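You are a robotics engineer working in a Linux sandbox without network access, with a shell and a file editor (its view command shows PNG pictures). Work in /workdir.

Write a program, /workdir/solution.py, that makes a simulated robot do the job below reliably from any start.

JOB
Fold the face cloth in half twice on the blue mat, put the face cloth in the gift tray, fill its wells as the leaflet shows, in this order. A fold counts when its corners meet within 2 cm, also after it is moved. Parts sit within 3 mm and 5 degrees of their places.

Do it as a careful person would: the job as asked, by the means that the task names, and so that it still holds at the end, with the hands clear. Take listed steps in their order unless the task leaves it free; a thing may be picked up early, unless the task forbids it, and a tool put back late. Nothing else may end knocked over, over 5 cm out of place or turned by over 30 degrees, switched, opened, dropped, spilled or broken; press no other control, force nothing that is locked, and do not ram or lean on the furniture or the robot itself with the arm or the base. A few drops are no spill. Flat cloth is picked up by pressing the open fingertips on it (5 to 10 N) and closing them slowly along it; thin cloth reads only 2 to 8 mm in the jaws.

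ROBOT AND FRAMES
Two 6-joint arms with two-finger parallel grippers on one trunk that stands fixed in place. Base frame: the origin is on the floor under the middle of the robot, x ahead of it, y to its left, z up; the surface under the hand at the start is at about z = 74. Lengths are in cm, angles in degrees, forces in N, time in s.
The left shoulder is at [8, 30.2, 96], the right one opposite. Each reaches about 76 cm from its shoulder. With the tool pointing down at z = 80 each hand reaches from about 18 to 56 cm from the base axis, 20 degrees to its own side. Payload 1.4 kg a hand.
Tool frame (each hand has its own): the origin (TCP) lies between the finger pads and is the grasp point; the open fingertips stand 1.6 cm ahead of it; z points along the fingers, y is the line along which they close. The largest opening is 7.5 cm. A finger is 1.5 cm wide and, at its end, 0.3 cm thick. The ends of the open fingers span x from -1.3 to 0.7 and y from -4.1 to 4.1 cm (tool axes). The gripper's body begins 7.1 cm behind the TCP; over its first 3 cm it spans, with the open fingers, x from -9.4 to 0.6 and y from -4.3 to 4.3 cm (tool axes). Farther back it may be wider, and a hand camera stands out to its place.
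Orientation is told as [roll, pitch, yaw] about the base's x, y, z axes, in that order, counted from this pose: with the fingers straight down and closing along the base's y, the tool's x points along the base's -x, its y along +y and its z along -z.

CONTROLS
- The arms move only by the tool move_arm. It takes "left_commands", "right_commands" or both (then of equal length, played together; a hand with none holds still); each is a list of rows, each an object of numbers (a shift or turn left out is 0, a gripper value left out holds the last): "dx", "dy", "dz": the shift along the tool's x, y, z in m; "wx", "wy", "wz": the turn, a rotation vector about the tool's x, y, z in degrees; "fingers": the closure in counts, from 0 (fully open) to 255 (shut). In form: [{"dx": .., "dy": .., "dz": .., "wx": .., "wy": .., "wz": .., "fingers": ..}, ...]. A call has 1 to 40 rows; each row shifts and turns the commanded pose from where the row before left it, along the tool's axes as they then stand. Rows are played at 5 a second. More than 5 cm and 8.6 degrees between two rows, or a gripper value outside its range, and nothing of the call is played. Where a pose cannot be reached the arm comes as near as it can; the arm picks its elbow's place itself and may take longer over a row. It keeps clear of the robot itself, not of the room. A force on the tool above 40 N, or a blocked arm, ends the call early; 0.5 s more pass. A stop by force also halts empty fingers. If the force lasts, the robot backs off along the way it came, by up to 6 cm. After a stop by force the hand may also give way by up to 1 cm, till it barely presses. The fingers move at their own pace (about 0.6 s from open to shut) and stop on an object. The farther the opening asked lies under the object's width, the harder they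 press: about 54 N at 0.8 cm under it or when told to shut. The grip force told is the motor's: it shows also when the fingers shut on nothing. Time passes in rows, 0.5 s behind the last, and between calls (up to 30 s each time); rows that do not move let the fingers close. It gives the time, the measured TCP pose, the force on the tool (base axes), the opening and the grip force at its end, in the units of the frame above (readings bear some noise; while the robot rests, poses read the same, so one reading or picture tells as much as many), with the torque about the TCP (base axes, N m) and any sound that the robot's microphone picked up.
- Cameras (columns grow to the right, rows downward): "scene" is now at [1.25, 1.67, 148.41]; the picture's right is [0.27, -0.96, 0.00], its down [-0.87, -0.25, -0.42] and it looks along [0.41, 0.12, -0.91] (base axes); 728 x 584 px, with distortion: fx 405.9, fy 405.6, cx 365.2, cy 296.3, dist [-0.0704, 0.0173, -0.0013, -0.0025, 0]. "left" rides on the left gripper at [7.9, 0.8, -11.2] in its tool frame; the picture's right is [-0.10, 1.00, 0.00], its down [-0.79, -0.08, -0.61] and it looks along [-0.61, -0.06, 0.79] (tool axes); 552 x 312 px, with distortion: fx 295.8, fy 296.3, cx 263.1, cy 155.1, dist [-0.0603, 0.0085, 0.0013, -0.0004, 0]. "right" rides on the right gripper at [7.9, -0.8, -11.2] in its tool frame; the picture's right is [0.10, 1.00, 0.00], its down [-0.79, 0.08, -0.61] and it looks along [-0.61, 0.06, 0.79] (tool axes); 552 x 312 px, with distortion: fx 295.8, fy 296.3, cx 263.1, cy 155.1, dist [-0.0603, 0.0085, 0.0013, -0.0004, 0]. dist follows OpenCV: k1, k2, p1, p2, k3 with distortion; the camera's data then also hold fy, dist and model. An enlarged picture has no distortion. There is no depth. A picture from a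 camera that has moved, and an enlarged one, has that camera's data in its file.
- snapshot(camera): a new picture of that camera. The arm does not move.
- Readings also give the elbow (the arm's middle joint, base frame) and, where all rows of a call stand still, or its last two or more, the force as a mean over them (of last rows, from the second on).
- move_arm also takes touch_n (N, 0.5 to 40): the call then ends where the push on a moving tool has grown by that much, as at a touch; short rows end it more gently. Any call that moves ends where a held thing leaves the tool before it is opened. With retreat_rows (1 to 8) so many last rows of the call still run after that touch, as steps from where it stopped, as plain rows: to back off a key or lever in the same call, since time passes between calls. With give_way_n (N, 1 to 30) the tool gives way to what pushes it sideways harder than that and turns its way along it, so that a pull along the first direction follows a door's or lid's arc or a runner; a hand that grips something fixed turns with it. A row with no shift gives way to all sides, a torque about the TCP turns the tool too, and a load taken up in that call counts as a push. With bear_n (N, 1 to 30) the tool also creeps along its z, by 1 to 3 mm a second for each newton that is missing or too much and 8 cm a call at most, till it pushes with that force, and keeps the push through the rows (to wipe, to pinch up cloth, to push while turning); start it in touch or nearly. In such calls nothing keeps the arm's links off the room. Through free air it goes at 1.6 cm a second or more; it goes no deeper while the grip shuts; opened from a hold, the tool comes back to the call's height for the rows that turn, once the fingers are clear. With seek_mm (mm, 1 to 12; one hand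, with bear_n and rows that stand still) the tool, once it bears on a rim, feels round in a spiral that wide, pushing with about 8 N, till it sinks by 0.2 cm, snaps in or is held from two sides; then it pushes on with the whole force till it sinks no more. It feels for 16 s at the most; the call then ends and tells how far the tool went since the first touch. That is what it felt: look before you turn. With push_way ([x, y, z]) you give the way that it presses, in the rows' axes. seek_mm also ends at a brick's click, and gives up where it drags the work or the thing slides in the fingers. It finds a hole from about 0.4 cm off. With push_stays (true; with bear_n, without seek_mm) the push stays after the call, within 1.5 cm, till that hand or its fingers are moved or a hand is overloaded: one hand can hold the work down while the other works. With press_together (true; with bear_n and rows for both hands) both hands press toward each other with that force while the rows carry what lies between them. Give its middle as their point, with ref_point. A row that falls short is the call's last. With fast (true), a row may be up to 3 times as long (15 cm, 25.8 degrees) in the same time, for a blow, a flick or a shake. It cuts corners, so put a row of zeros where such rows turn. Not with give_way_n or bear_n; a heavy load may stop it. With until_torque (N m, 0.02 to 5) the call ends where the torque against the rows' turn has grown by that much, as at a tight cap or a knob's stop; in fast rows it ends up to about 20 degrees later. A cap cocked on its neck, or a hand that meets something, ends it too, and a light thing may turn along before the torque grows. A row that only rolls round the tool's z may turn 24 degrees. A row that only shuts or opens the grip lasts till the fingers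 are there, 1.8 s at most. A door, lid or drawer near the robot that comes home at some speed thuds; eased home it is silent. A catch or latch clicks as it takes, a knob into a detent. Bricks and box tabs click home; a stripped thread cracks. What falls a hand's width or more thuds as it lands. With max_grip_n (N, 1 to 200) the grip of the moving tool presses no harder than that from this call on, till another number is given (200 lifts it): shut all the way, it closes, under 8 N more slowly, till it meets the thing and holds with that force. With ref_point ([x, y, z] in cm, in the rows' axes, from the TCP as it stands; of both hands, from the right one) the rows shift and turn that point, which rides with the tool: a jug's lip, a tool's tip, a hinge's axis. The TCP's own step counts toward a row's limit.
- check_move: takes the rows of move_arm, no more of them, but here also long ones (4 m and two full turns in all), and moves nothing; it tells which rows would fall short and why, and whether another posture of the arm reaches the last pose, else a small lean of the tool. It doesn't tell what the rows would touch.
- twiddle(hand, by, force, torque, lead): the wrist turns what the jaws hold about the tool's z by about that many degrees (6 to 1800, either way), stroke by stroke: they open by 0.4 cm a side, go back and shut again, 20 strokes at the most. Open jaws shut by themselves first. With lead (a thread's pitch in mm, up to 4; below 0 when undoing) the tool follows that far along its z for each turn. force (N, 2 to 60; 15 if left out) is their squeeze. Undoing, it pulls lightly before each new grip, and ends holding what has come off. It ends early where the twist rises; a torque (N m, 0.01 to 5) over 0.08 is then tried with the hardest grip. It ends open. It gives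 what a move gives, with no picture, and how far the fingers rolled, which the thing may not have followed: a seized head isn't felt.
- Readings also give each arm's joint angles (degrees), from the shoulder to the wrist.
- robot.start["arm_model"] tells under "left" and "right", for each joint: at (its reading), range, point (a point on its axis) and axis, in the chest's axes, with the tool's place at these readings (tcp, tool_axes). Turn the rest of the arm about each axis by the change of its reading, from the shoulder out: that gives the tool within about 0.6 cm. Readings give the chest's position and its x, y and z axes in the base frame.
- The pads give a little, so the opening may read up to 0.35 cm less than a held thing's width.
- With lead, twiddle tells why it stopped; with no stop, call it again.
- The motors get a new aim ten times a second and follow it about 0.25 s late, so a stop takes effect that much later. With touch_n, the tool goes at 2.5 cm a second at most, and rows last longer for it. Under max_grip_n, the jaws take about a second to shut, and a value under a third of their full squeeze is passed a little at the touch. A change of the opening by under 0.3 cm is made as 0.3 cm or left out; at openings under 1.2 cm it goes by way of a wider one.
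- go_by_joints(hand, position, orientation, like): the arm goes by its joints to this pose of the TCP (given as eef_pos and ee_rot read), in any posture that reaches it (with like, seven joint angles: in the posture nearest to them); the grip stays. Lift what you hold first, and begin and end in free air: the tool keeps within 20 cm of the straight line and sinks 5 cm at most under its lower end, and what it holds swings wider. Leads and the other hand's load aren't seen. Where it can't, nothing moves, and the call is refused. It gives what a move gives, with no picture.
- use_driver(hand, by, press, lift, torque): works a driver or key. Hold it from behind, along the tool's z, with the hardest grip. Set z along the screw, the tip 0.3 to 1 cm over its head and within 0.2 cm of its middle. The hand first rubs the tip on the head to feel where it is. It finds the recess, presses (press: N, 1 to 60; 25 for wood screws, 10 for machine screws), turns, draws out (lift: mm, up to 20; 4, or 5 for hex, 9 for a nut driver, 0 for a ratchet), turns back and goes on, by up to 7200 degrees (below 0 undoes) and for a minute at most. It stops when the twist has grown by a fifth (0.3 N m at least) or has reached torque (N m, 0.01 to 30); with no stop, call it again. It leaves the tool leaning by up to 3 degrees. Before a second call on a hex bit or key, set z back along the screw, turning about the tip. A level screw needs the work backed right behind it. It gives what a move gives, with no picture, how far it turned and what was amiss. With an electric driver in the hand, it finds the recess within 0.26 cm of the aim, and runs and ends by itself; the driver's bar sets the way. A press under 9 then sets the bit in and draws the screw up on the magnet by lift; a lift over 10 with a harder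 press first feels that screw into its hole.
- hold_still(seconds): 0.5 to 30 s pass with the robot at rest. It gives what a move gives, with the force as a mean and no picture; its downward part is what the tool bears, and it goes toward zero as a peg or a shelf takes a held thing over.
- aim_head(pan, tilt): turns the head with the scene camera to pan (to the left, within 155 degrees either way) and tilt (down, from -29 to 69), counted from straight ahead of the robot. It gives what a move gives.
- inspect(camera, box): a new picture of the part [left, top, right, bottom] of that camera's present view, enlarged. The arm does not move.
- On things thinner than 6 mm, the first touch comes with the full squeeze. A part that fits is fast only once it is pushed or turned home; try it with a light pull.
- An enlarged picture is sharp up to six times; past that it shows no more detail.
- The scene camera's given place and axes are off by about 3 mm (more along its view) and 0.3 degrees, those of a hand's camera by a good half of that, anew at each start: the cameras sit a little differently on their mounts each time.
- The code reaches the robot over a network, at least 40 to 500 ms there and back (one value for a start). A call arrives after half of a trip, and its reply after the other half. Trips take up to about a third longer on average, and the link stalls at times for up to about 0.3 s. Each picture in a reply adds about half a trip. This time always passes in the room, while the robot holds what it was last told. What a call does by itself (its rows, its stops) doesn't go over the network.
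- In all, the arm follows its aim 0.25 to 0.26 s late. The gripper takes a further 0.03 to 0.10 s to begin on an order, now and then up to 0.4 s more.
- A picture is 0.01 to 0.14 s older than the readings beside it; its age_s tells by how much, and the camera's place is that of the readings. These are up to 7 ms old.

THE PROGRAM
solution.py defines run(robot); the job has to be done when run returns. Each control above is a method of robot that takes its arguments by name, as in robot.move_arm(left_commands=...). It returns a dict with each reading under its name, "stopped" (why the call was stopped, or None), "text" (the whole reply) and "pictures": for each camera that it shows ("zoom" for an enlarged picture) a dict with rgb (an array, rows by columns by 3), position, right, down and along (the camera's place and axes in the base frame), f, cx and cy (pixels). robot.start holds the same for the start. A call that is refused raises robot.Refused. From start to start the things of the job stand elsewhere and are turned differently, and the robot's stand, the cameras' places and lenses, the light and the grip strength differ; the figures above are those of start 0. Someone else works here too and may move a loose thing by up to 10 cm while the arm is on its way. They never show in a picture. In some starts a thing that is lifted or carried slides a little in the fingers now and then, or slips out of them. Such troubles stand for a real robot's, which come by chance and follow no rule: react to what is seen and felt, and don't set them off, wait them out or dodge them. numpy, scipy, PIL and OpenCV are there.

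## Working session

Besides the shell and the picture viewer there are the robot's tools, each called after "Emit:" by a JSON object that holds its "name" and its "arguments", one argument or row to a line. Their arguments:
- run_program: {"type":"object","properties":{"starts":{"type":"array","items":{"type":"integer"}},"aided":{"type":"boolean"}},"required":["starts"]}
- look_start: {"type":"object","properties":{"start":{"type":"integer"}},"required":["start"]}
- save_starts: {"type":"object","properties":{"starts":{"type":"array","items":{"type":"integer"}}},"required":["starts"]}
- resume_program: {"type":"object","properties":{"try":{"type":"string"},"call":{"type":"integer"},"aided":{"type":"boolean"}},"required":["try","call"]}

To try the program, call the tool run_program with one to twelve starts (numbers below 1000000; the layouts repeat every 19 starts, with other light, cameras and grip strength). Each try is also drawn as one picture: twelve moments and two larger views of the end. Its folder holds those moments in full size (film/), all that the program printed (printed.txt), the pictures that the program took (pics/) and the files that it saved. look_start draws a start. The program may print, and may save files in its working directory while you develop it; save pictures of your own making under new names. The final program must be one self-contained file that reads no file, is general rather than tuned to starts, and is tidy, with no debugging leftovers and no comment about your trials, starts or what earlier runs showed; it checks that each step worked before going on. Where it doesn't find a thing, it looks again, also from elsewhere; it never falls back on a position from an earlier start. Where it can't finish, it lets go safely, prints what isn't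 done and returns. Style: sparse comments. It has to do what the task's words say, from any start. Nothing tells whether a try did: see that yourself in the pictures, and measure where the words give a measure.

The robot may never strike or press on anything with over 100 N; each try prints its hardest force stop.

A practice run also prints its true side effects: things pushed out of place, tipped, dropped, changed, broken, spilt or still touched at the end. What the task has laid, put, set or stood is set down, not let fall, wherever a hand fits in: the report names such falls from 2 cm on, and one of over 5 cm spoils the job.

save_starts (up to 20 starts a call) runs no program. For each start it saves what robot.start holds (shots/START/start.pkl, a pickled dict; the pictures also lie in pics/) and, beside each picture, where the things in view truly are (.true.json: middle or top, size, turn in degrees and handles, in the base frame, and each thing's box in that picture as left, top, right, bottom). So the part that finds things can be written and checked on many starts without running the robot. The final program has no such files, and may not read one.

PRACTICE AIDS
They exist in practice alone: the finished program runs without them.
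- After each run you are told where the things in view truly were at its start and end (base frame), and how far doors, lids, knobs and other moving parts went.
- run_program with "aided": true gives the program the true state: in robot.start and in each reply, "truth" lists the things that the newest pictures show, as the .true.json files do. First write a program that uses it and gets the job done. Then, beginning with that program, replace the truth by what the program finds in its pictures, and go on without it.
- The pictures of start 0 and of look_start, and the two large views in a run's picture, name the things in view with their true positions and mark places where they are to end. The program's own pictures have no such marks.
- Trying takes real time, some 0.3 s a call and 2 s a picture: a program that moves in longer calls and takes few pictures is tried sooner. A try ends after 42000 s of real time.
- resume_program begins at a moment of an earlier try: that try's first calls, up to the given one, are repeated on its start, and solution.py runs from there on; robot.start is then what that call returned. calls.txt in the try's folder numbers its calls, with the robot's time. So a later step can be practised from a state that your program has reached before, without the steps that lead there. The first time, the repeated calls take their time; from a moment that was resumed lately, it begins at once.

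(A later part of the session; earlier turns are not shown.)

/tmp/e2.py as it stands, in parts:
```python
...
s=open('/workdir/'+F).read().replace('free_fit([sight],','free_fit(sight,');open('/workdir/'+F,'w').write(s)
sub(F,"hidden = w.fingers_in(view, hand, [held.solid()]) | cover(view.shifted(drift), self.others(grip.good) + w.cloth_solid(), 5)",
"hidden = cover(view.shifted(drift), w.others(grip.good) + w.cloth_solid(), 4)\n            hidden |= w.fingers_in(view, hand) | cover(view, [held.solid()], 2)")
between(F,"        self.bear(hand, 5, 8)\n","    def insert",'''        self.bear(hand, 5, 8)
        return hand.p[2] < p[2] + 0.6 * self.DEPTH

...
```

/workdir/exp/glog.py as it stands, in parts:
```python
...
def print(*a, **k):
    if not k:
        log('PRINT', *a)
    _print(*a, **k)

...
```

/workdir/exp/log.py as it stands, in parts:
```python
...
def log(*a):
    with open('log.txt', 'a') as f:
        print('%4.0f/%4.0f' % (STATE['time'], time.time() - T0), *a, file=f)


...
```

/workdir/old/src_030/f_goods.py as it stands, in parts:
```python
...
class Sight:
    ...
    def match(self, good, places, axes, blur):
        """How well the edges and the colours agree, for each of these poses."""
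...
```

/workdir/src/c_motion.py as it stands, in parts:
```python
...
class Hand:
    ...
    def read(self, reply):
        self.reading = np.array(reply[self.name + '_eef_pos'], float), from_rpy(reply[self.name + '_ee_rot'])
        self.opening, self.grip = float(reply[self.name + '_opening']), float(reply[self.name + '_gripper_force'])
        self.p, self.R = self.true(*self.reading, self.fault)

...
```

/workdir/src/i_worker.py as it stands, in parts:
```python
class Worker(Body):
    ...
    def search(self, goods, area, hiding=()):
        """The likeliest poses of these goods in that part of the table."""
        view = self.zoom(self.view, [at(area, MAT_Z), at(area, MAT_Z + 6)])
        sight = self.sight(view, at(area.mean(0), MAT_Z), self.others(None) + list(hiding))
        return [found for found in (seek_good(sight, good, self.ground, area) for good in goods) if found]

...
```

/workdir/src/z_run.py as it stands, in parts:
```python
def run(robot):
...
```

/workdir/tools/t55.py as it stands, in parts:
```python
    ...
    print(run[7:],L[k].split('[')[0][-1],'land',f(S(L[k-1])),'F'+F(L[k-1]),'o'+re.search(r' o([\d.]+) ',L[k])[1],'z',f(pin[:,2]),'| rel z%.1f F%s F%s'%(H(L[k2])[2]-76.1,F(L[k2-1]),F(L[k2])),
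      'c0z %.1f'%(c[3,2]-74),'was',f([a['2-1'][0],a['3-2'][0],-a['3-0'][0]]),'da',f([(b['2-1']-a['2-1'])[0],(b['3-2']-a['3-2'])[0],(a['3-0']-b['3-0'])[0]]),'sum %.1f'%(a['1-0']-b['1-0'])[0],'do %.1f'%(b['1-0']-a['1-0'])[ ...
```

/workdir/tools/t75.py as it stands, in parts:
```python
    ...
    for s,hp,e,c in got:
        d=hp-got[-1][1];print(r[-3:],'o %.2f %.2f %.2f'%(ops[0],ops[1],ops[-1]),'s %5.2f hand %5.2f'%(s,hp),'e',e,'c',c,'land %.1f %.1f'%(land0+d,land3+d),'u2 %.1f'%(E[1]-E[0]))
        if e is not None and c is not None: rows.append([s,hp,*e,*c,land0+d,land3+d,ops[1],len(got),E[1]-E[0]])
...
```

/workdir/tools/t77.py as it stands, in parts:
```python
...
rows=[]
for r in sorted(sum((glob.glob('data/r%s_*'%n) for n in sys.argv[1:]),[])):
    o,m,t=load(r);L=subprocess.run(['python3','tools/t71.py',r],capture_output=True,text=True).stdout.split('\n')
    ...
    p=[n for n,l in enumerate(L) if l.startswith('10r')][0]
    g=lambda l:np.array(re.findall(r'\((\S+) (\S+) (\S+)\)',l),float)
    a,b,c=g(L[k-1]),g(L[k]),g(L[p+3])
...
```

```bash
cd /workdir && cat tools/t67.py | head -30; grep "onto_end\|sighted\|< pinch" data/r034_{190,191,201,206,208}/log.txt | sed 's#data/r034_##; s#/log.txt:##; s#/ *[0-9]* # #' | awk '$2<225' | cut -c1-100; python3 tools/t67.py data/r034_190 data/r034_191 data/r034_206 | cut -c1-140
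```

```text
"""corners in the fold's own axes after each call of the second fold"""
import sys,re,pickle,numpy as np
for r in sys.argv[1:]:
    L=open('/workdir/'+r+'/log.txt').read().split('\n')
    st={}
    with open('/workdir/'+r+'/state.pkl','rb') as f:
        while True:
            try: st.update(pickle.load(f))
            except EOFError: break
    _,ahead,side=list(st.values())[0]
    i=[k for k,l in enumerate(L) if '== fold_once' in l][0];j=[k for k,l in enumerate(L) if '== fold_twice' in l][0]
    a=np.radians(ahead);M=np.array([[np.cos(a),np.sin(a)],[side*np.sin(a),-side*np.cos(a)]])
    C=lambda l:np.array(eval(re.search(r'\[\[.*\]\]',l)[0]))
    c0=C(L[i]);u=c0[:,:2]@M.T;order=np.lexsort((c0[:,2],u[:,1]<u[:,1].mean()));order=order[[0,1,3,2]];o=c0[order[0],:2]
    print('#',r,'side',side,order)
    for l in L[i:j+1]:
        m=re.search(r' (\d+r) .*?([lr])\[([-\d. ]+)\] e(\[.*?\]) Fz(\S+) o(\S+)',l)
        if 'shortfall' in l and '<' in l or 'sighted' in l: print('     ',l[10:60])
        if '[[' in l and m and 'quad' not in l:
            c=C(l)[order];p=np.array(m[3].split(),float)
            print(m[1].rjust(3),m[2],'(%.1f %.1f %.1f)'%(*(M@(p[:2]-o)),p[2]-74),'o'+m[6],*('%d(%.1f %.1f %.1f)'%(k,*(M@(q[:2]-o)),q[2]-74) for k,q in zip((1,2,3,0),c)),re.search(r't(\d+\.\d)',l)[0])
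190  90     sighted right -0.38 [45.4 14.  74. ] 111 lean 38
190 106 < pinch True
190 106     sighted left 0.16 [53.3 32.2 74. ] -174 lean 10
190 116 < pinch True
190 158     sighted left none [35.7 36.2 74. ] -94 lean 0
190 171 < pinch True
190 176     onto_end -1.02
190 204     sighted left 0.35 [29.7 11.2 74. ] -3 lean 0
190 216 < pinch True
191  84     sighted right -0.27 [36.1  4.1 74. ] 112 lean 20
191 100 < pinch True
191 100     sighted left -0.16 [42.8 22.9 74. ] -169 lean 20
191 117 < pinch True
191 162     sighted left 0.43 [32.8 33.4 74. ] -94 lean -15
191 174 < pinch True
191 178     sighted left -0.60 [32.8 33.9 74. ] -94 lean -15
191 193 < pinch True
191 197     onto_end -0.26
191 224     sighted left 0.67 [27.1  9.9 74. ] -0 lean 0
201  90     sighted right -0.12 [43.8  6.4 74. ] 135 lean 20
201 103 < pinch True
201 103     sighted left 0.08 [44.4 25.6 74. ] -167 lean 20
201 119 < pinch True
201 168     sighted left 0.11 [31.  -1.4 74. ] 89 lean 0
201 180 < pinch True
201 185     onto_end 0.29
201 209     sighted left 0.47 [26.8 23.3 74. ] -1 lean 0
201 220 < pinch True
206  82     sighted right 0.08 [38.3  5.4 74. ] 122 lean 20
206  99 < pinch True
206  99     sighted left -0.32 [42.3 24.1 74. ] -176 lean 20
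206 110 < pinch True
206 153     sighted left -0.04 [40.1  1.  74. ] 91 lean 0
206 168 < pinch True
206 173     onto_end 0.05
206 196     sighted left 0.58 [35.4 25.8 74. ] 1 lean 0
206 206 < pinch True
206 222     sighted left 0.20 [34.3 25.5 74. ] 1 lean 0
208  80     sighted right -0.22 [47.5  0.2 74. ] 127 lean 20
208  97 < pinch True
208  97     sighted left none [49.8 18.6 74. ] -173 lean 20
208 113 < pinch True
208 157     sighted left 0.48 [31.3 30.6 74. ] -94 lean 0
208 168 < pinch False
208 172     sighted left none [31.4 31.1 74. ] -94 lean 0
208 189 < pinch True
208 192     sighted left none [31.4 31.1 74. ] -94 lean 0
208 203 < pinch True
208 207     onto_end -0.07
# data/r034_190 side 1 [1 2 3 0]
 1r l (-42.4 -47.6 25.0) o4.86 1(0.0 0.0 0.6) 2(1.0 0.9 1.8) 3(-0.6 -26.8 1.7) 0(0.1 -27.8 0.3) t75.8
18r l (3.0 -26.2 6.3) o4.86 1(0.0 0.0 0.6) 2(1.0 0.9 1.8) 3(-0.6 -26.8 1.7) 0(0.1 -27.8 0.3) t75.8
          sighted left none [35.7 36.2 74. ] -94 lean 0
 1r l (2.9 -26.1 3.5) o4.86 1(0.0 0.0 0.6) 2(1.0 0.9 1.8) 3(-0.6 -26.8 1.7) 0(0.1 -27.8 0.3) t75.8
 1r l (3.1 -26.0 3.0) o4.86 1(0.0 0.0 0.6) 2(1.0 0.9 1.8) 3(-0.6 -26.8 1.7) 0(0.1 -27.8 0.3) t75.8
 1r l (3.3 -26.0 3.1) o4.86 1(0.0 0.0 0.6) 2(1.0 0.9 1.8) 3(-0.6 -26.8 1.7) 0(0.1 -27.8 0.3) t75.8
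 1r l (3.1 -25.9 3.1) o4.86 1(0.0 0.0 0.6) 2(1.0 0.9 1.8) 3(-0.6 -26.8 1.7) 0(0.1 -27.8 0.3) t75.8
 7r l (3.2 -25.9 2.5) o4.86 1(0.0 0.0 0.6) 2(1.0 0.9 1.8) 3(-0.6 -26.8 1.7) 0(0.1 -27.8 0.3) t75.8
 7r l (3.2 -25.9 1.6) o4.86 1(0.0 0.0 0.6) 2(1.0 0.9 1.8) 3(-0.6 -26.8 1.6) 0(0.1 -27.8 0.3) t75.8
10r l (3.1 -24.2 1.6) o0.73 1(-0.2 -0.8 0.6) 2(0.7 0.1 1.8) 3(0.2 -26.1 2.0) 0(0.9 -26.5 0.8) t76.6
 1r l (3.1 -23.6 2.7) o0.70 1(-0.2 -0.8 0.6) 2(0.7 0.2 1.8) 3(0.2 -25.4 2.7) 0(0.8 -25.7 1.3) t77.4
 4r l (3.2 -19.7 5.6) o0.70 1(-0.2 -0.8 0.6) 2(0.7 0.2 1.8) 3(0.0 -21.0 5.7) 0(0.7 -21.5 4.2) t80.3
11r l (3.8 -5.5 8.2) o0.66 1(-0.2 -0.8 0.6) 2(0.7 0.2 1.8) 3(0.6 -6.7 8.4) 0(1.0 -7.5 6.9) t82.6
 4r l (3.8 -3.7 5.9) o0.66 1(-0.2 -0.8 0.6) 2(0.6 0.2 1.6) 3(0.6 -4.8 6.2) 0(0.9 -5.7 4.7) t80.5
 1r l (3.6 -4.1 5.3) o0.66 1(-0.2 -0.8 0.6) 2(0.5 0.2 1.4) 3(0.4 -5.0 5.5) 0(0.6 -6.0 4.0) t79.8
 1r l (3.6 -4.2 5.4) o0.66 1(-0.2 -0.8 0.6) 2(0.5 0.2 1.4) 3(0.4 -5.3 5.6) 0(0.6 -6.2 4.0) t79.8
 1r l (3.5 -4.1 4.5) o0.66 1(-0.2 -0.8 0.5) 2(0.5 0.2 1.3) 3(0.3 -5.0 4.6) 0(0.4 -5.8 3.0) t78.9
 1r l (3.4 -4.1 4.4) o4.27 1(-0.2 -0.8 0.5) 2(0.4 0.2 1.3) 3(-0.0 -0.5 5.6) 0(0.4 -4.7 3.5) t79.8
12r l (3.5 2.9 9.8) o4.27 1(-0.3 -0.8 0.4) 2(0.4 0.1 0.8) 3(0.1 2.5 1.1) 0(0.7 1.8 1.8) t76.9
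24r l (-42.5 -47.6 25.2) o4.27 1(-0.3 -0.8 0.4) 2(0.4 0.1 0.8) 3(0.1 2.5 1.1) 0(0.7 1.8 1.8) t76.9
# data/r034_191 side 1 [1 2 3 0]
 1r l (-38.2 -50.9 25.1) o4.92 1(0.0 0.0 0.4) 2(0.5 -0.0 1.7) 3(-0.2 -27.3 1.6) 0(0.0 -27.8 0.3) t75.8
20r l (4.8 -26.0 6.1) o4.92 1(0.0 0.0 0.4) 2(0.5 -0.0 1.7) 3(-0.2 -27.3 1.6) 0(0.0 -27.8 0.3) t75.8
          sighted left 0.43 [32.8 33.4 74. ] -94 lean -1
 1r l (4.9 -26.2 3.4) o4.92 1(0.0 0.0 0.4) 2(0.5 -0.0 1.7) 3(-0.2 -27.3 1.6) 0(0.0 -27.8 0.3) t75.8
 1r l (4.9 -26.6 3.0) o4.92 1(0.0 0.0 0.4) 2(0.5 -0.0 1.7) 3(-0.2 -27.3 1.6) 0(0.0 -27.8 0.3) t75.8
 1r l (5.0 -26.6 3.1) o4.92 1(0.0 0.0 0.4) 2(0.5 -0.0 1.7) 3(-0.2 -27.3 1.6) 0(0.0 -27.8 0.3) t75.8
 7r l (5.0 -26.6 2.1) o4.92 1(0.0 0.0 0.4) 2(0.5 -0.0 1.7) 3(-0.2 -27.3 1.6) 0(0.0 -27.8 0.3) t75.9
 7r l (4.9 -26.6 1.9) o4.90 1(0.0 0.0 0.4) 2(0.5 -0.0 1.7) 3(-0.2 -27.3 1.7) 0(0.0 -27.8 0.3) t75.9
10r l (4.2 -24.4 2.1) o0.91 1(0.1 -0.1 0.4) 2(0.6 -0.1 1.7) 3(0.3 -26.9 1.0) 0(0.4 -26.0 0.4) t76.2
 1r l (4.4 -24.3 2.9) o0.53 1(0.1 -0.1 0.4) 2(0.6 -0.0 1.7) 3(0.6 -26.7 1.7) 0(1.0 -26.3 0.9) t77.0
 1r l (5.0 -24.3 2.1) o0.53 1(0.1 -0.1 0.4) 2(0.6 -0.0 1.7) 3(1.2 -26.7 0.7) 0(1.5 -26.3 0.3) t76.4
 7r l (5.1 -26.0 2.0) o4.90 1(0.1 -0.1 0.4) 2(0.6 -0.0 1.7) 3(0.9 -26.8 0.8) 0(1.2 -26.7 0.3) t76.3
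 2r l (5.5 -26.1 4.8) o4.90 1(0.1 -0.1 0.4) 2(0.6 -0.0 1.7) 3(-0.0 -27.3 0.9) 0(0.3 -27.3 0.3) t75.8
          sighted left -0.60 [32.8 33.9 74. ] -94 lean -
 1r l (5.6 -25.6 2.5) o4.90 1(0.1 -0.1 0.4) 2(0.6 -0.0 1.7) 3(-0.0 -27.3 0.9) 0(0.3 -27.3 0.3) t75.8
 1r l (5.0 -25.9 2.9) o4.90 1(0.1 -0.1 0.4) 2(0.6 -0.0 1.7) 3(-0.2 -27.2 0.9) 0(0.2 -27.3 0.3) t75.8
 1r l (5.0 -25.9 3.1) o4.90 1(0.1 -0.1 0.4) 2(0.6 -0.0 1.7) 3(-0.2 -27.2 0.9) 0(0.2 -27.3 0.3) t75.8
 7r l (5.0 -25.9 2.2) o4.90 1(0.1 -0.1 0.4) 2(0.6 -0.0 1.7) 3(-0.2 -27.2 0.9) 0(0.2 -27.3 0.3) t75.8
 7r l (4.9 -25.8 1.9) o4.90 1(0.1 -0.1 0.4) 2(0.6 -0.0 1.7) 3(-0.2 -27.2 0.9) 0(0.1 -27.3 0.3) t75.8
10r l (4.0 -23.6 2.1) o0.84 1(0.1 0.1 0.4) 2(0.7 0.1 1.7) 3(0.1 -26.1 3.4) 0(0.9 -25.6 2.7) t77.4
 1r l (4.4 -23.5 2.9) o0.77 1(0.1 0.1 0.4) 2(0.7 0.1 1.7) 3(0.6 -26.0 3.6) 0(0.6 -25.5 2.4) t77.7
 3r l (5.6 -20.3 5.0) o0.77 1(0.1 0.1 0.4) 2(0.7 0.1 1.7) 3(1.6 -21.5 6.8) 0(2.0 -22.2 4.8) t80.8
11r l (6.0 -6.2 7.3) o0.72 1(0.1 0.1 0.4) 2(0.7 0.1 1.7) 3(1.4 -5.3 8.6) 0(1.3 -6.3 6.2) t82.6
 4r l (6.2 -3.7 4.7) o0.72 1(0.1 0.2 0.4) 2(0.6 0.2 1.7) 3(1.6 -2.8 6.1) 0(1.8 -3.7 4.0) t80.1
 1r l (5.4 -3.8 5.3) o0.72 1(0.1 0.2 0.4) 2(0.6 0.2 1.7) 3(1.1 -3.2 7.0) 0(0.9 -4.2 4.8) t81.0
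 1r l (5.2 -3.8 5.3) o0.72 1(0.1 0.2 0.4) 2(0.6 0.2 1.7) 3(0.8 -3.4 7.0) 0(0.7 -4.5 4.8) t81.0
 1r l (5.2 -3.5 4.6) o0.72 1(0.1 0.2 0.4) 2(0.6 0.2 1.7) 3(0.9 -3.0 6.4) 0(0.8 -4.0 4.2) t80.4
 1r l (5.3 -3.5 4.7) o4.32 1(0.1 0.2 0.4) 2(0.5 0.2 1.5) 3(0.1 -0.4 3.9) 0(0.3 -2.9 3.4) t78.6
11r l (5.1 3.5 10.2) o4.32 1(0.1 0.2 0.4) 2(0.4 0.2 0.9) 3(-0.1 0.3 2.0) 0(0.1 -2.2 2.9) t77.8
27r l (-38.3 -50.9 25.6) o4.32 1(0.1 0.2 0.4) 2(0.4 0.2 0.9) 3(-0.1 0.3 2.0) 0(0.1 -2.2 2.9) t77.8
# data/r034_206 side -1 [0 3 2 1]
 1r l (-43.8 30.6 24.7) o4.88 1(0.0 0.0 0.3) 2(1.0 1.2 1.4) 3(0.1 -26.3 1.8) 0(0.9 -27.5 0.3) t75.9
32r l (4.8 -26.1 6.4) o4.88 1(0.0 0.0 0.3) 2(1.0 1.2 1.4) 3(0.1 -26.3 1.8) 0(0.9 -27.5 0.3) t75.9
          sighted left -0.04 [40.1  1.  74. ] 91 lean 0
 1r l (4.9 -26.2 3.7) o4.88 1(0.0 0.0 0.3) 2(1.0 1.2 1.4) 3(0.1 -26.3 1.8) 0(0.9 -27.5 0.3) t75.9
 1r l (4.8 -26.2 3.1) o4.88 1(0.0 0.0 0.3) 2(1.0 1.2 1.4) 3(0.1 -26.3 1.8) 0(0.9 -27.5 0.3) t75.9
 1r l (4.9 -26.4 3.2) o4.88 1(0.0 0.0 0.3) 2(1.0 1.2 1.4) 3(0.1 -26.3 1.8) 0(0.9 -27.5 0.3) t75.9
 7r l (4.9 -26.4 2.4) o4.88 1(0.0 0.0 0.3) 2(1.0 1.2 1.4) 3(0.1 -26.3 1.8) 0(0.9 -27.4 0.3) t75.9
 7r l (4.9 -26.4 1.7) o4.88 1(0.0 0.0 0.3) 2(1.0 1.2 1.4) 3(0.1 -26.3 1.8) 0(0.9 -27.4 0.4) t75.9
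10r l (4.8 -24.5 1.8) o0.68 1(-0.1 -0.4 0.3) 2(0.9 0.7 1.4) 3(0.8 -25.2 4.0) 0(2.6 -27.1 0.7) t78.0
 1r l (4.9 -24.2 2.5) o0.64 1(-0.2 -0.5 0.3) 2(0.9 0.7 1.4) 3(0.6 -24.7 4.1) 0(2.8 -26.9 1.2) t78.1
 4r l (4.6 -20.4 5.2) o0.62 1(-0.2 -0.4 0.3) 2(0.9 0.7 1.4) 3(0.0 -19.2 6.4) 0(2.3 -22.9 3.9) t80.5
13r l (4.9 -4.9 7.9) o0.62 1(-0.2 -0.4 0.3) 2(0.9 0.7 1.4) 3(0.7 -2.4 8.0) 0(2.1 -7.3 7.7) t83.0
 4r l (4.9 -1.8 5.3) o0.62 1(-0.2 -0.4 0.3) 2(0.9 0.7 1.4) 3(0.7 0.6 5.5) 0(2.2 -4.2 5.1) t80.4
 1r l (4.8 -2.5 5.4) o0.62 1(-0.2 -0.4 0.3) 2(0.9 0.7 1.3) 3(0.9 0.3 5.4) 0(2.0 -4.9 5.2) t80.5
 1r l (4.8 -2.3 4.5) o0.62 1(-0.1 -0.4 0.3) 2(0.8 0.7 1.1) 3(1.0 0.5 4.7) 0(1.9 -4.7 4.3) t79.7
 1r l (4.8 -2.3 4.5) o4.33 1(-0.2 -0.4 0.3) 2(0.8 0.7 0.8) 3(0.4 1.2 3.6) 0(0.8 -1.1 5.1) t79.3
12r l (4.6 4.3 9.9) o4.33 1(-0.2 -0.4 0.3) 2(0.8 0.7 0.6) 3(0.1 1.7 1.0) 0(0.7 1.1 2.5) t77.7
20r l (-44.0 30.9 25.0) o4.33 1(-0.2 -0.4 0.3) 2(0.8 0.7 0.6) 3(0.1 1.7 1.0) 0(0.7 1.1 2.5) t77.7
```

```bash
cd /workdir && cat tools/t45.py; ls runs/034_start190/pics | grep -v json | tr '\n' ' '; grep -n "snapshot\|inspect" runs/034_start190/calls.txt | sed -n 30,50p | cut -c1-100
```

```text
exec(open('/workdir/tools/t9.py').read().split("if __name__")[0])
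import re,ast
C=lambda l:(lambda m:np.array(ast.literal_eval(m.group(0))) if m else None)(re.search(r'\[\[[-\d.,\[\]]+\]\]',l))
ims=[]
for r in sys.argv[2:]:
    l=[l for l in open(f'runs/{r}/log.txt') if sys.argv[1] in l][0];t=float(l.split('/')[0]);c=C(l)
    best=None
    for x,f in timed_pics(r):
        if x>t-.6 and 'zoom' in f:
            v=View(pic(f))
            if v.holds(c).all() and v.f[0]>1300: break
    im=v.rgb.copy()
    for i,q in enumerate(v.project(c)): cv2.circle(im,tuple(q.round().astype(int)),3,(255,0,0),-1);cv2.putText(im,str(i),tuple(q.round().astype(int)+4),0,.5,(0,0,0))
    cv2.putText(im,r[-2:],(5,20),0,.7,(0,0,0),2);ims.append(im)
sheet(ims,3,w=500)
000_left.png 000_right.png 000_scene.png 004_scene.png 005_scene.png 006_zoom.png 007_scene.png 008_zoom.png 009_zoom.png 013_left.png 016_left.png 018_left.png 021_zoom.png 024_right.png 026_right.png 029_right.png 031_zoom.png 032_zoom.png 034_zoom.png 035_zoom.png 036_scene.png 037_zoom.png 045_scene.png 046_zoom.png 047_scene.png 048_zoom.png 049_right.png 060_left.png 073_zoom.png 074_scene.png 075_zoom.png 077_zoom.png 082_zoom.png 088_scene.png 089_zoom.png 090_zoom.png 091_zoom.png 092_scene.png 093_zoom.png 096_scene.png 097_zoom.png 098_left.png 110_left.png 120_scene.png 121_zoom.png 122_zoom.png 123_zoom.png 124_scene.png 125_zoom.png 126_scene.png 129_left.png 147_scene.png 150_left.png 169_scene.png 172_left.png 190_scene.png 193_left.png 210_scene.png 212_scene.png 213_zoom.png 66:66 135.4 s inspect
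71:71 148.4 s snapshot
72:72 148.8 s inspect
73:73 149.1 s inspect
74:74 149.5 s inspect
75:75 150.8 s snapshot
76:76 151.6 s inspect
79:79 158.1 s snapshot
80:80 158.7 s inspect
81:81 159.1 s snapshot
92:92 175.8 s snapshot
100:100 190.6 s snapshot
101:101 190.9 s inspect
102:102 191.3 s inspect
103:103 191.7 s inspect
104:104 193.1 s snapshot
105:105 193.9 s inspect
106:106 194.9 s snapshot
109:109 204.4 s snapshot
125:125 230.7 s snapshot
128:128 233.4 s snapshot
```

```bash
cd /workdir && python3 - <<'EOF'
import cv2,numpy as np
d='runs/034_start190/pics/'
ims=[cv2.imread(d+n) for n in ('097_zoom.png','098_left.png','110_left.png','125_zoom.png')]
ims=[cv2.resize(i,(760,int(i.shape[0]*760/i.shape[1]))) for i in ims]
def pad(i,h): return np.vstack([i,np.zeros((h-i.shape[0],760,3),np.uint8)]) if i.shape[0]<h else i[:h]
cv2.imwrite('/tmp/s.png',np.vstack([np.hstack([pad(ims[1],430),pad(ims[2],430)]),np.hstack([pad(ims[0],620),pad(ims[3],620)])]))
EOF
```

```text
(no output)
```

View /tmp/s.png

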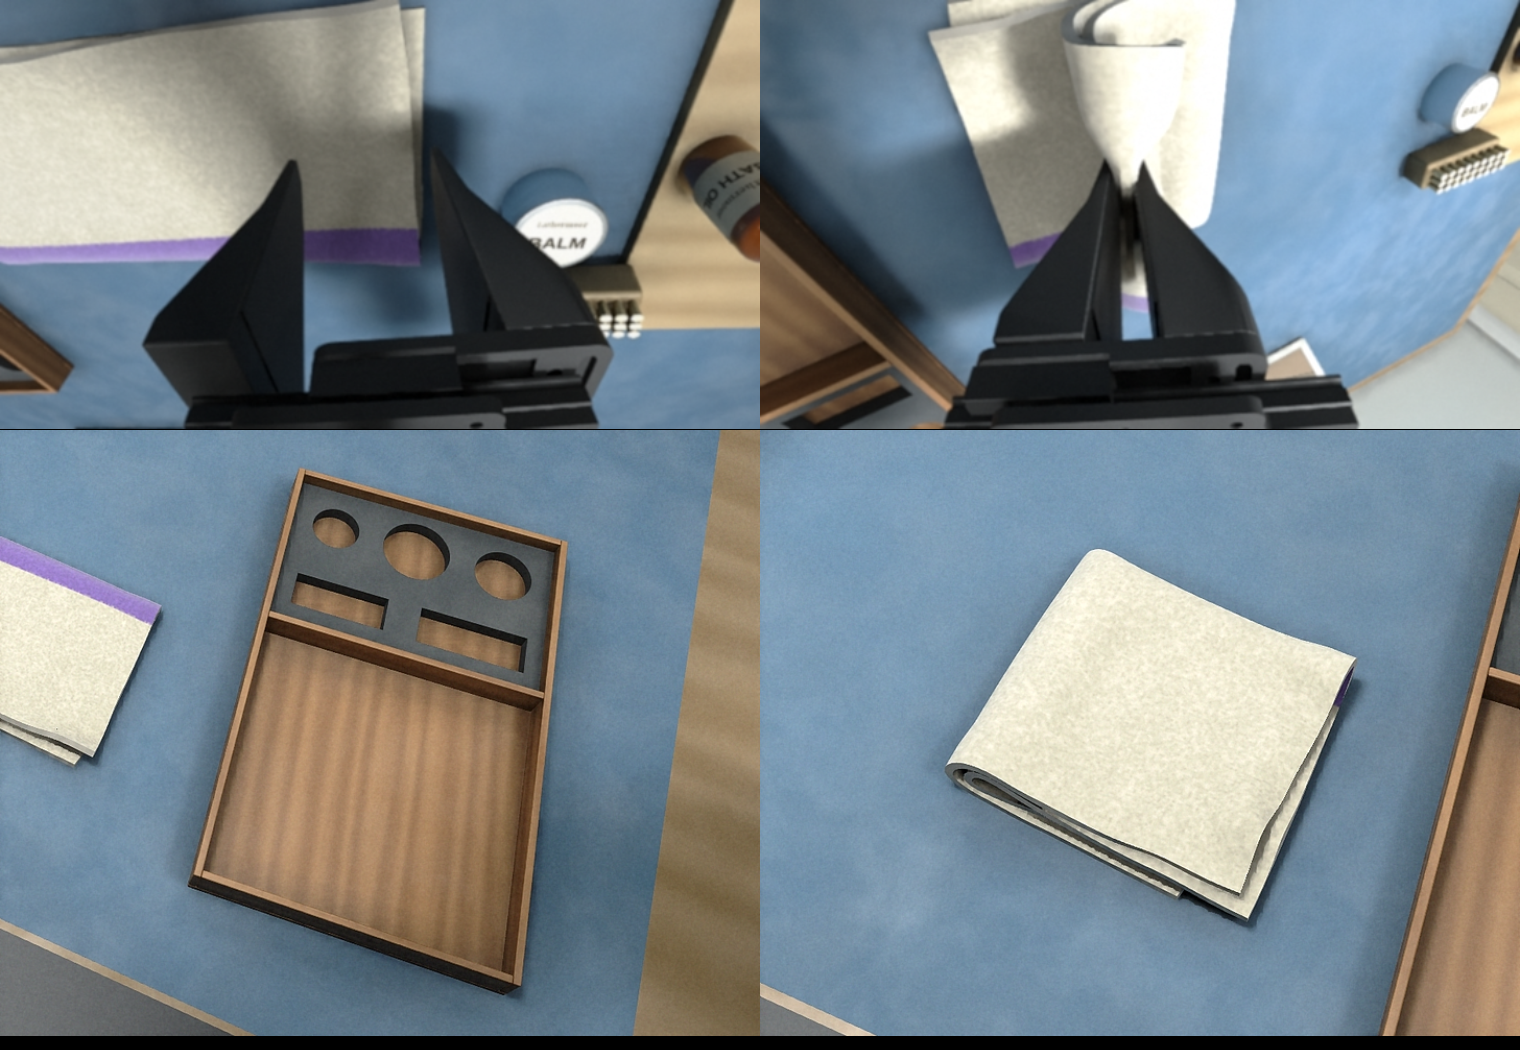

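```bash
cd /workdir && cat > tools/t78.py <<'EOF'
"""second fold: flap and landing"""
import sys,glob,subprocess,re,numpy as np
np.set_printoptions(precision=1,suppress=True,linewidth=200)
g=lambda l:np.array(re.findall(r'\((\S+) (\S+) (\S+)\)',l),float)
for r in sorted(sum((glob.glob('data/r%s_*'%n) for n in sys.argv[1:]),[])):
    L=subprocess.run(['python3','tools/t67.py',r],capture_output=True,text=True).stdout.strip().split('\n')
    side=L[0].split()[3];S=[l for l in L if 'sighted' in l];L=[l for l in L[1:] if re.match(r' ?\d+r',l)]
    o=[float(re.search(r' o(\S+)',l)[1]) for l in L]
    p=[n for n,l in enumerate(L) if l.startswith('10r') and o[n]<1.5 and o[n-1]>4][-1]
    k=[n for n in range(p,len(L)) if o[n]>4][0]
    a,b,c,d,e=g(L[p-1]),g(L[p]),g(L[k-1]),g(L[k]),g(L[-1])
    raw=open(r+'/log.txt').read();raw=raw[raw.index('== fold_once'):raw.index('== fold_twice')]
    s=re.findall(r'sighted \w+ (\S+) .* lean (\S+)',raw);on=re.search(r'onto_end (\S+)',raw)
    print(r[-7:],side.rjust(2),L[0][4],'lean',s[-1][1].rjust(3),'n',len(s),'sight',s[-1][0].rjust(5),'depth %.1f'%(a[0,1]+2.43-a[4,1]),'flap %.1f'%(27.7-(b[1,1]-b[0,1]-0.35)),'drag %4.1f'%(b[1,1]-a[1,1]),'o%.2f'%o[p+1],
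      'onto',on[1].rjust(5) if on else '','hand %.1f z%.1f'%(c[0,1]-c[2,1],c[0,2]),'held %4.1f %4.1f'%tuple(c[3:,1]-c[0,1]),'open %4.1f %4.1f'%tuple(d[3:,1]-c[0,1]),'land %.1f %.1f'%tuple(e[3:,1]-c[0,1]),'err %4.1f'%((e[3,1]+e[4,1]-e[1,1]-e[2,1])/2),'sum %.1f'%(e[3,1]-e[4,1]+e[2,1]-e[1,1]),L[-1][-5:])
EOF
python3 tools/t78.py 032 033 034
```

```text
032_152  1 l lean   0 n 1 sight  0.68 depth 3.1 flap 3.6 drag -0.1 o0.59 onto  hand -3.8 z4.4 held  1.7 -1.7 open  2.7  1.7 land 3.2 2.5 err -0.4 sum 2.0 t77.3
032_153  1 l lean   0 n 1 sight  0.59 depth 3.6 flap 3.9 drag -0.2 o0.70 onto  hand -3.4 z4.5 held  2.0 -0.5 open  3.2  2.0 land 3.7 2.3 err -0.0 sum 2.1 t77.4
032_154  1 l lean   0 n 1 sight  0.50 depth 3.9 flap 4.5 drag -0.1 o0.72 onto  hand -3.4 z4.4 held  1.2 -2.6 open  2.8  1.5 land 3.4 2.3 err  0.1 sum 2.4 t77.3
032_155  1 l lean  15 n 1 sight  1.16 depth 3.0 flap 3.8 drag -0.4 o0.61 onto  hand -3.3 z4.6 held  2.1 -1.4 open  3.3  1.3 land 4.5 3.0 err  0.8 sum 2.4 t77.4
032_156  1 l lean   0 n 1 sight  0.64 depth 3.7 flap 3.9 drag  0.0 o0.67 onto  hand -2.8 z4.7 held  1.6 -2.0 open  2.4  1.5 land 2.9 2.2 err  0.2 sum 1.6 t77.2
032_157  1 l lean   0 n 1 sight  0.68 depth 4.0 flap 4.4 drag -0.0 o0.62 onto  hand -3.0 z4.5 held  1.4 -2.8 open  2.1  1.3 land 2.3 1.9 err -0.5 sum 1.5 t77.4
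032_160  1 l lean  15 n 1 sight  0.78 depth 3.8 flap 4.4 drag  0.0 o0.67 onto  hand -3.0 z4.6 held  1.5 -2.7 open  2.3  1.2 land 3.1 2.0 err  0.0 sum 2.0 t77.1
032_162  1 l lean  15 n 1 sight  0.71 depth 3.3 flap 3.6 drag -0.2 o0.73 onto  hand -3.8 z4.3 held  1.1 -2.7 open  2.5  1.1 land 3.0 2.5 err -0.6 sum 1.6 t77.0
032_164  1 l lean   0 n 1 sight  1.34 depth 3.3 flap 3.9 drag -0.3 o0.81 onto  hand -2.0 z4.5 held  2.0  1.0 open  3.0  2.3 land 3.4 2.5 err  1.6 sum 2.3 t77.1
032_165  1 l lean  15 n 1 sight  0.66 depth 3.8 flap 4.4 drag  0.0 o0.67 onto  hand -3.6 z4.5 held  1.3 -2.5 open  2.3  0.9 land 3.2 2.5 err -0.1 sum 2.2 t77.2
032_167  1 l lean   0 n 1 sight  0.77 depth 3.6 flap 4.3 drag -0.1 o0.60 onto  hand -3.2 z4.5 held  1.9 -3.3 open  2.8  1.7 land 3.3 2.2 err -0.1 sum 2.1 t77.1
032_170  1 l lean  15 n 2 sight -0.48 depth 3.8 flap 4.8 drag  0.0 o0.68 onto  hand -3.4 z4.5 held  1.7 -2.3 open  2.9  1.3 land 4.0 2.7 err  0.3 sum 2.2 t77.1
033_171  1 l lean   0 n 1 sight  0.65 depth 3.5 flap 4.0 drag -0.1 o0.63 onto -0.45 hand -3.5 z4.6 held  0.9 -2.7 open  2.4  1.4 land 3.0 2.4 err -0.6 sum 1.0 t77.2
033_173  1 l lean   0 n 1 sight  0.59 depth 4.0 flap 4.6 drag -0.2 o0.72 onto -0.06 hand -3.0 z4.6 held  1.1 -2.3 open  2.4  1.2 land 3.2 2.2 err  0.3 sum 2.1 t77.3
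033_175  1 l lean  15 n 1 sight  0.49 depth 3.6 flap 4.2 drag  0.0 o0.67 onto  0.09 hand -3.0 z4.5 held  1.5 -3.0 open  2.4  0.9 land 3.4 2.5 err  0.3 sum 1.8 t77.2
033_176  1 l lean   0 n 1 sight  0.58 depth 3.7 flap 4.3 drag -0.1 o0.59 onto -0.33 hand -3.4 z4.7 held  2.1 -2.0 open  2.8  1.6 land 3.8 2.4 err  0.2 sum 2.3 t77.1
033_177  1 l lean   0 n 2 sight -0.68 depth 3.5 flap 4.6 drag  0.0 o0.68 onto -0.19 hand -3.7 z4.9 held -0.2 -1.2 open  3.6  1.6 land 4.3 2.6 err  0.1 sum 2.4 t77.5
033_179  1 l lean  15 n 1 sight  0.70 depth 3.6 flap 4.3 drag -0.1 o0.67 onto -0.06 hand -2.9 z4.5 held  1.3 -2.8 open  2.5  0.8 land 3.5 2.3 err  0.4 sum 2.1 t77.3
033_181  1 l lean   0 n 1 sight  0.69 depth 4.2 flap 4.6 drag -0.2 o0.70 onto  0.02 hand -2.6 z4.5 held  1.2 -3.0 open  2.4  1.2 land 3.1 1.9 err  0.4 sum 2.3 t77.2
033_183  1 l lean   0 n 2 sight -0.31 depth 3.6 flap 4.2 drag  0.0 o0.73 onto -0.57 hand -3.3 z4.5 held  2.1 -2.6 open  2.8  1.6 land 3.6 2.1 err  0.1 sum 2.6 t77.2
033_184  1 l lean  15 n 1 sight  0.54 depth 3.1 flap 3.6 drag -0.3 o0.67 onto -0.17 hand -3.7 z4.6 held  1.3 -2.4 open  2.4  1.3 land 3.7 2.6 err -0.2 sum 1.8 t77.2
033_186  1 l lean   0 n 1 sight  1.08 depth 3.0 flap 3.7 drag -0.1 o0.74 onto -0.48 hand -3.9 z4.5 held  3.3 -1.2 open  3.8  2.5 land 4.2 2.9 err  0.0 sum 2.0 t77.0
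033_187 -1 l lean   0 n 1 sight -0.08 depth 4.3 flap 4.6 drag -0.4 o0.73 onto  0.41 hand -2.4 z4.6 held  1.5 -2.5 open  2.5  0.5 land 2.9 2.5 err  0.8 sum 1.4 t77.8
033_189  1 l lean  15 n 1 sight  0.65 depth 3.7 flap 4.1 drag -0.1 o0.68 onto -0.42 hand -3.4 z4.5 held  1.6 -2.6 open  2.7  1.6 land 3.6 2.6 err -0.1 sum 1.5 t77.1
034_190  1 l lean   0 n 1 sight  none depth 4.3 flap 4.7 drag -0.8 o0.70 onto -1.02 hand -4.3 z4.5 held -0.9 -1.7 open  3.6 -0.6 land 6.6 5.9 err  2.5 sum 1.6 t76.9
034_191  1 l lean -15 n 2 sight -0.60 depth 3.9 flap 4.3 drag  0.2 o0.77 onto -0.26 hand -3.7 z4.6 held  0.5 -0.5 open  3.1  0.6 land 3.8 1.3 err -1.2 sum 2.5 t77.8
034_193  1 l lean  30 n 1 sight  0.60 depth 3.5 flap 4.5 drag -0.1 o0.72 onto  0.04 hand -3.4 z4.5 held  0.5 -2.7 open  2.3  0.1 land 3.7 2.1 err -0.1 sum 2.4 t78.5
034_194  1 l lean  15 n 3 sight -0.50 depth 3.4 flap 4.2 drag  0.0 o0.59 onto -0.50 hand -3.5 z4.7 held -0.1 -1.3 open  3.1  1.4 land 4.0 2.5 err -0.0 sum 2.1 t77.3
034_197  1 l lean   0 n 3 sight -0.20 depth 3.3 flap 4.2 drag  0.0 o0.70 onto -0.13 hand -3.5 z4.6 held  1.3 -2.2 open  3.5  1.8 land 4.0 2.6 err  0.1 sum 2.0 t77.0
034_198  1 l lean   0 n 1 sight  0.79 depth 2.9 flap 3.4 drag -0.1 o0.76 onto -0.37 hand -4.1 z4.6 held -0.1 -1.4 open  3.7  2.4 land 4.5 2.9 err -0.0 sum 2.3 t77.1
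034_199  1 l lean   0 n 1 sight  0.72 depth 2.8 flap 3.1 drag -0.2 o0.66 onto -0.25 hand -4.0 z4.5 held  3.6  0.6 open  4.3  3.1 land 4.8 3.7 err  0.6 sum 1.9 t77.2
034_201 -1 l lean   0 n 1 sight  0.11 depth 3.2 flap 3.4 drag -0.3 o0.65 onto  0.29 hand -3.3 z4.5 held  2.8 -2.1 open  3.6  2.2 land 3.8 3.5 err  1.1 sum 1.5 t77.5
034_204  1 l lean   0 n 1 sight  0.72 depth 3.7 flap 3.9 drag  0.0 o0.68 onto -0.10 hand -3.5 z4.7 held  1.5 -1.7 open  2.6  1.8 land 3.0 2.8 err  0.0 sum 1.5 t77.1
034_206 -1 l lean   0 n 1 sight -0.04 depth 3.4 flap 3.9 drag -0.4 o0.64 onto  0.05 hand -3.0 z4.5 held  2.8 -2.4 open  3.5  1.2 land 4.0 3.4 err  1.2 sum 1.7 t77.7
034_207  1 l lean   0 n 3 sight -0.08 depth 3.7 flap 4.7 drag  0.0 o0.70 onto -0.69 hand -3.4 z4.5 held -0.8 -4.1 open  3.0  1.6 land 3.2 1.9 err -0.4 sum 2.1 t77.1
034_208  1 l lean   0 n 3 sight  none depth 6.1 flap 6.7 drag -0.8 o0.76 onto -0.07 hand 0.2 z4.5 held -2.6 -3.3 open -1.0 -2.3 land 0.3 -1.6 err -0.0 sum 2.7 t78.9
```

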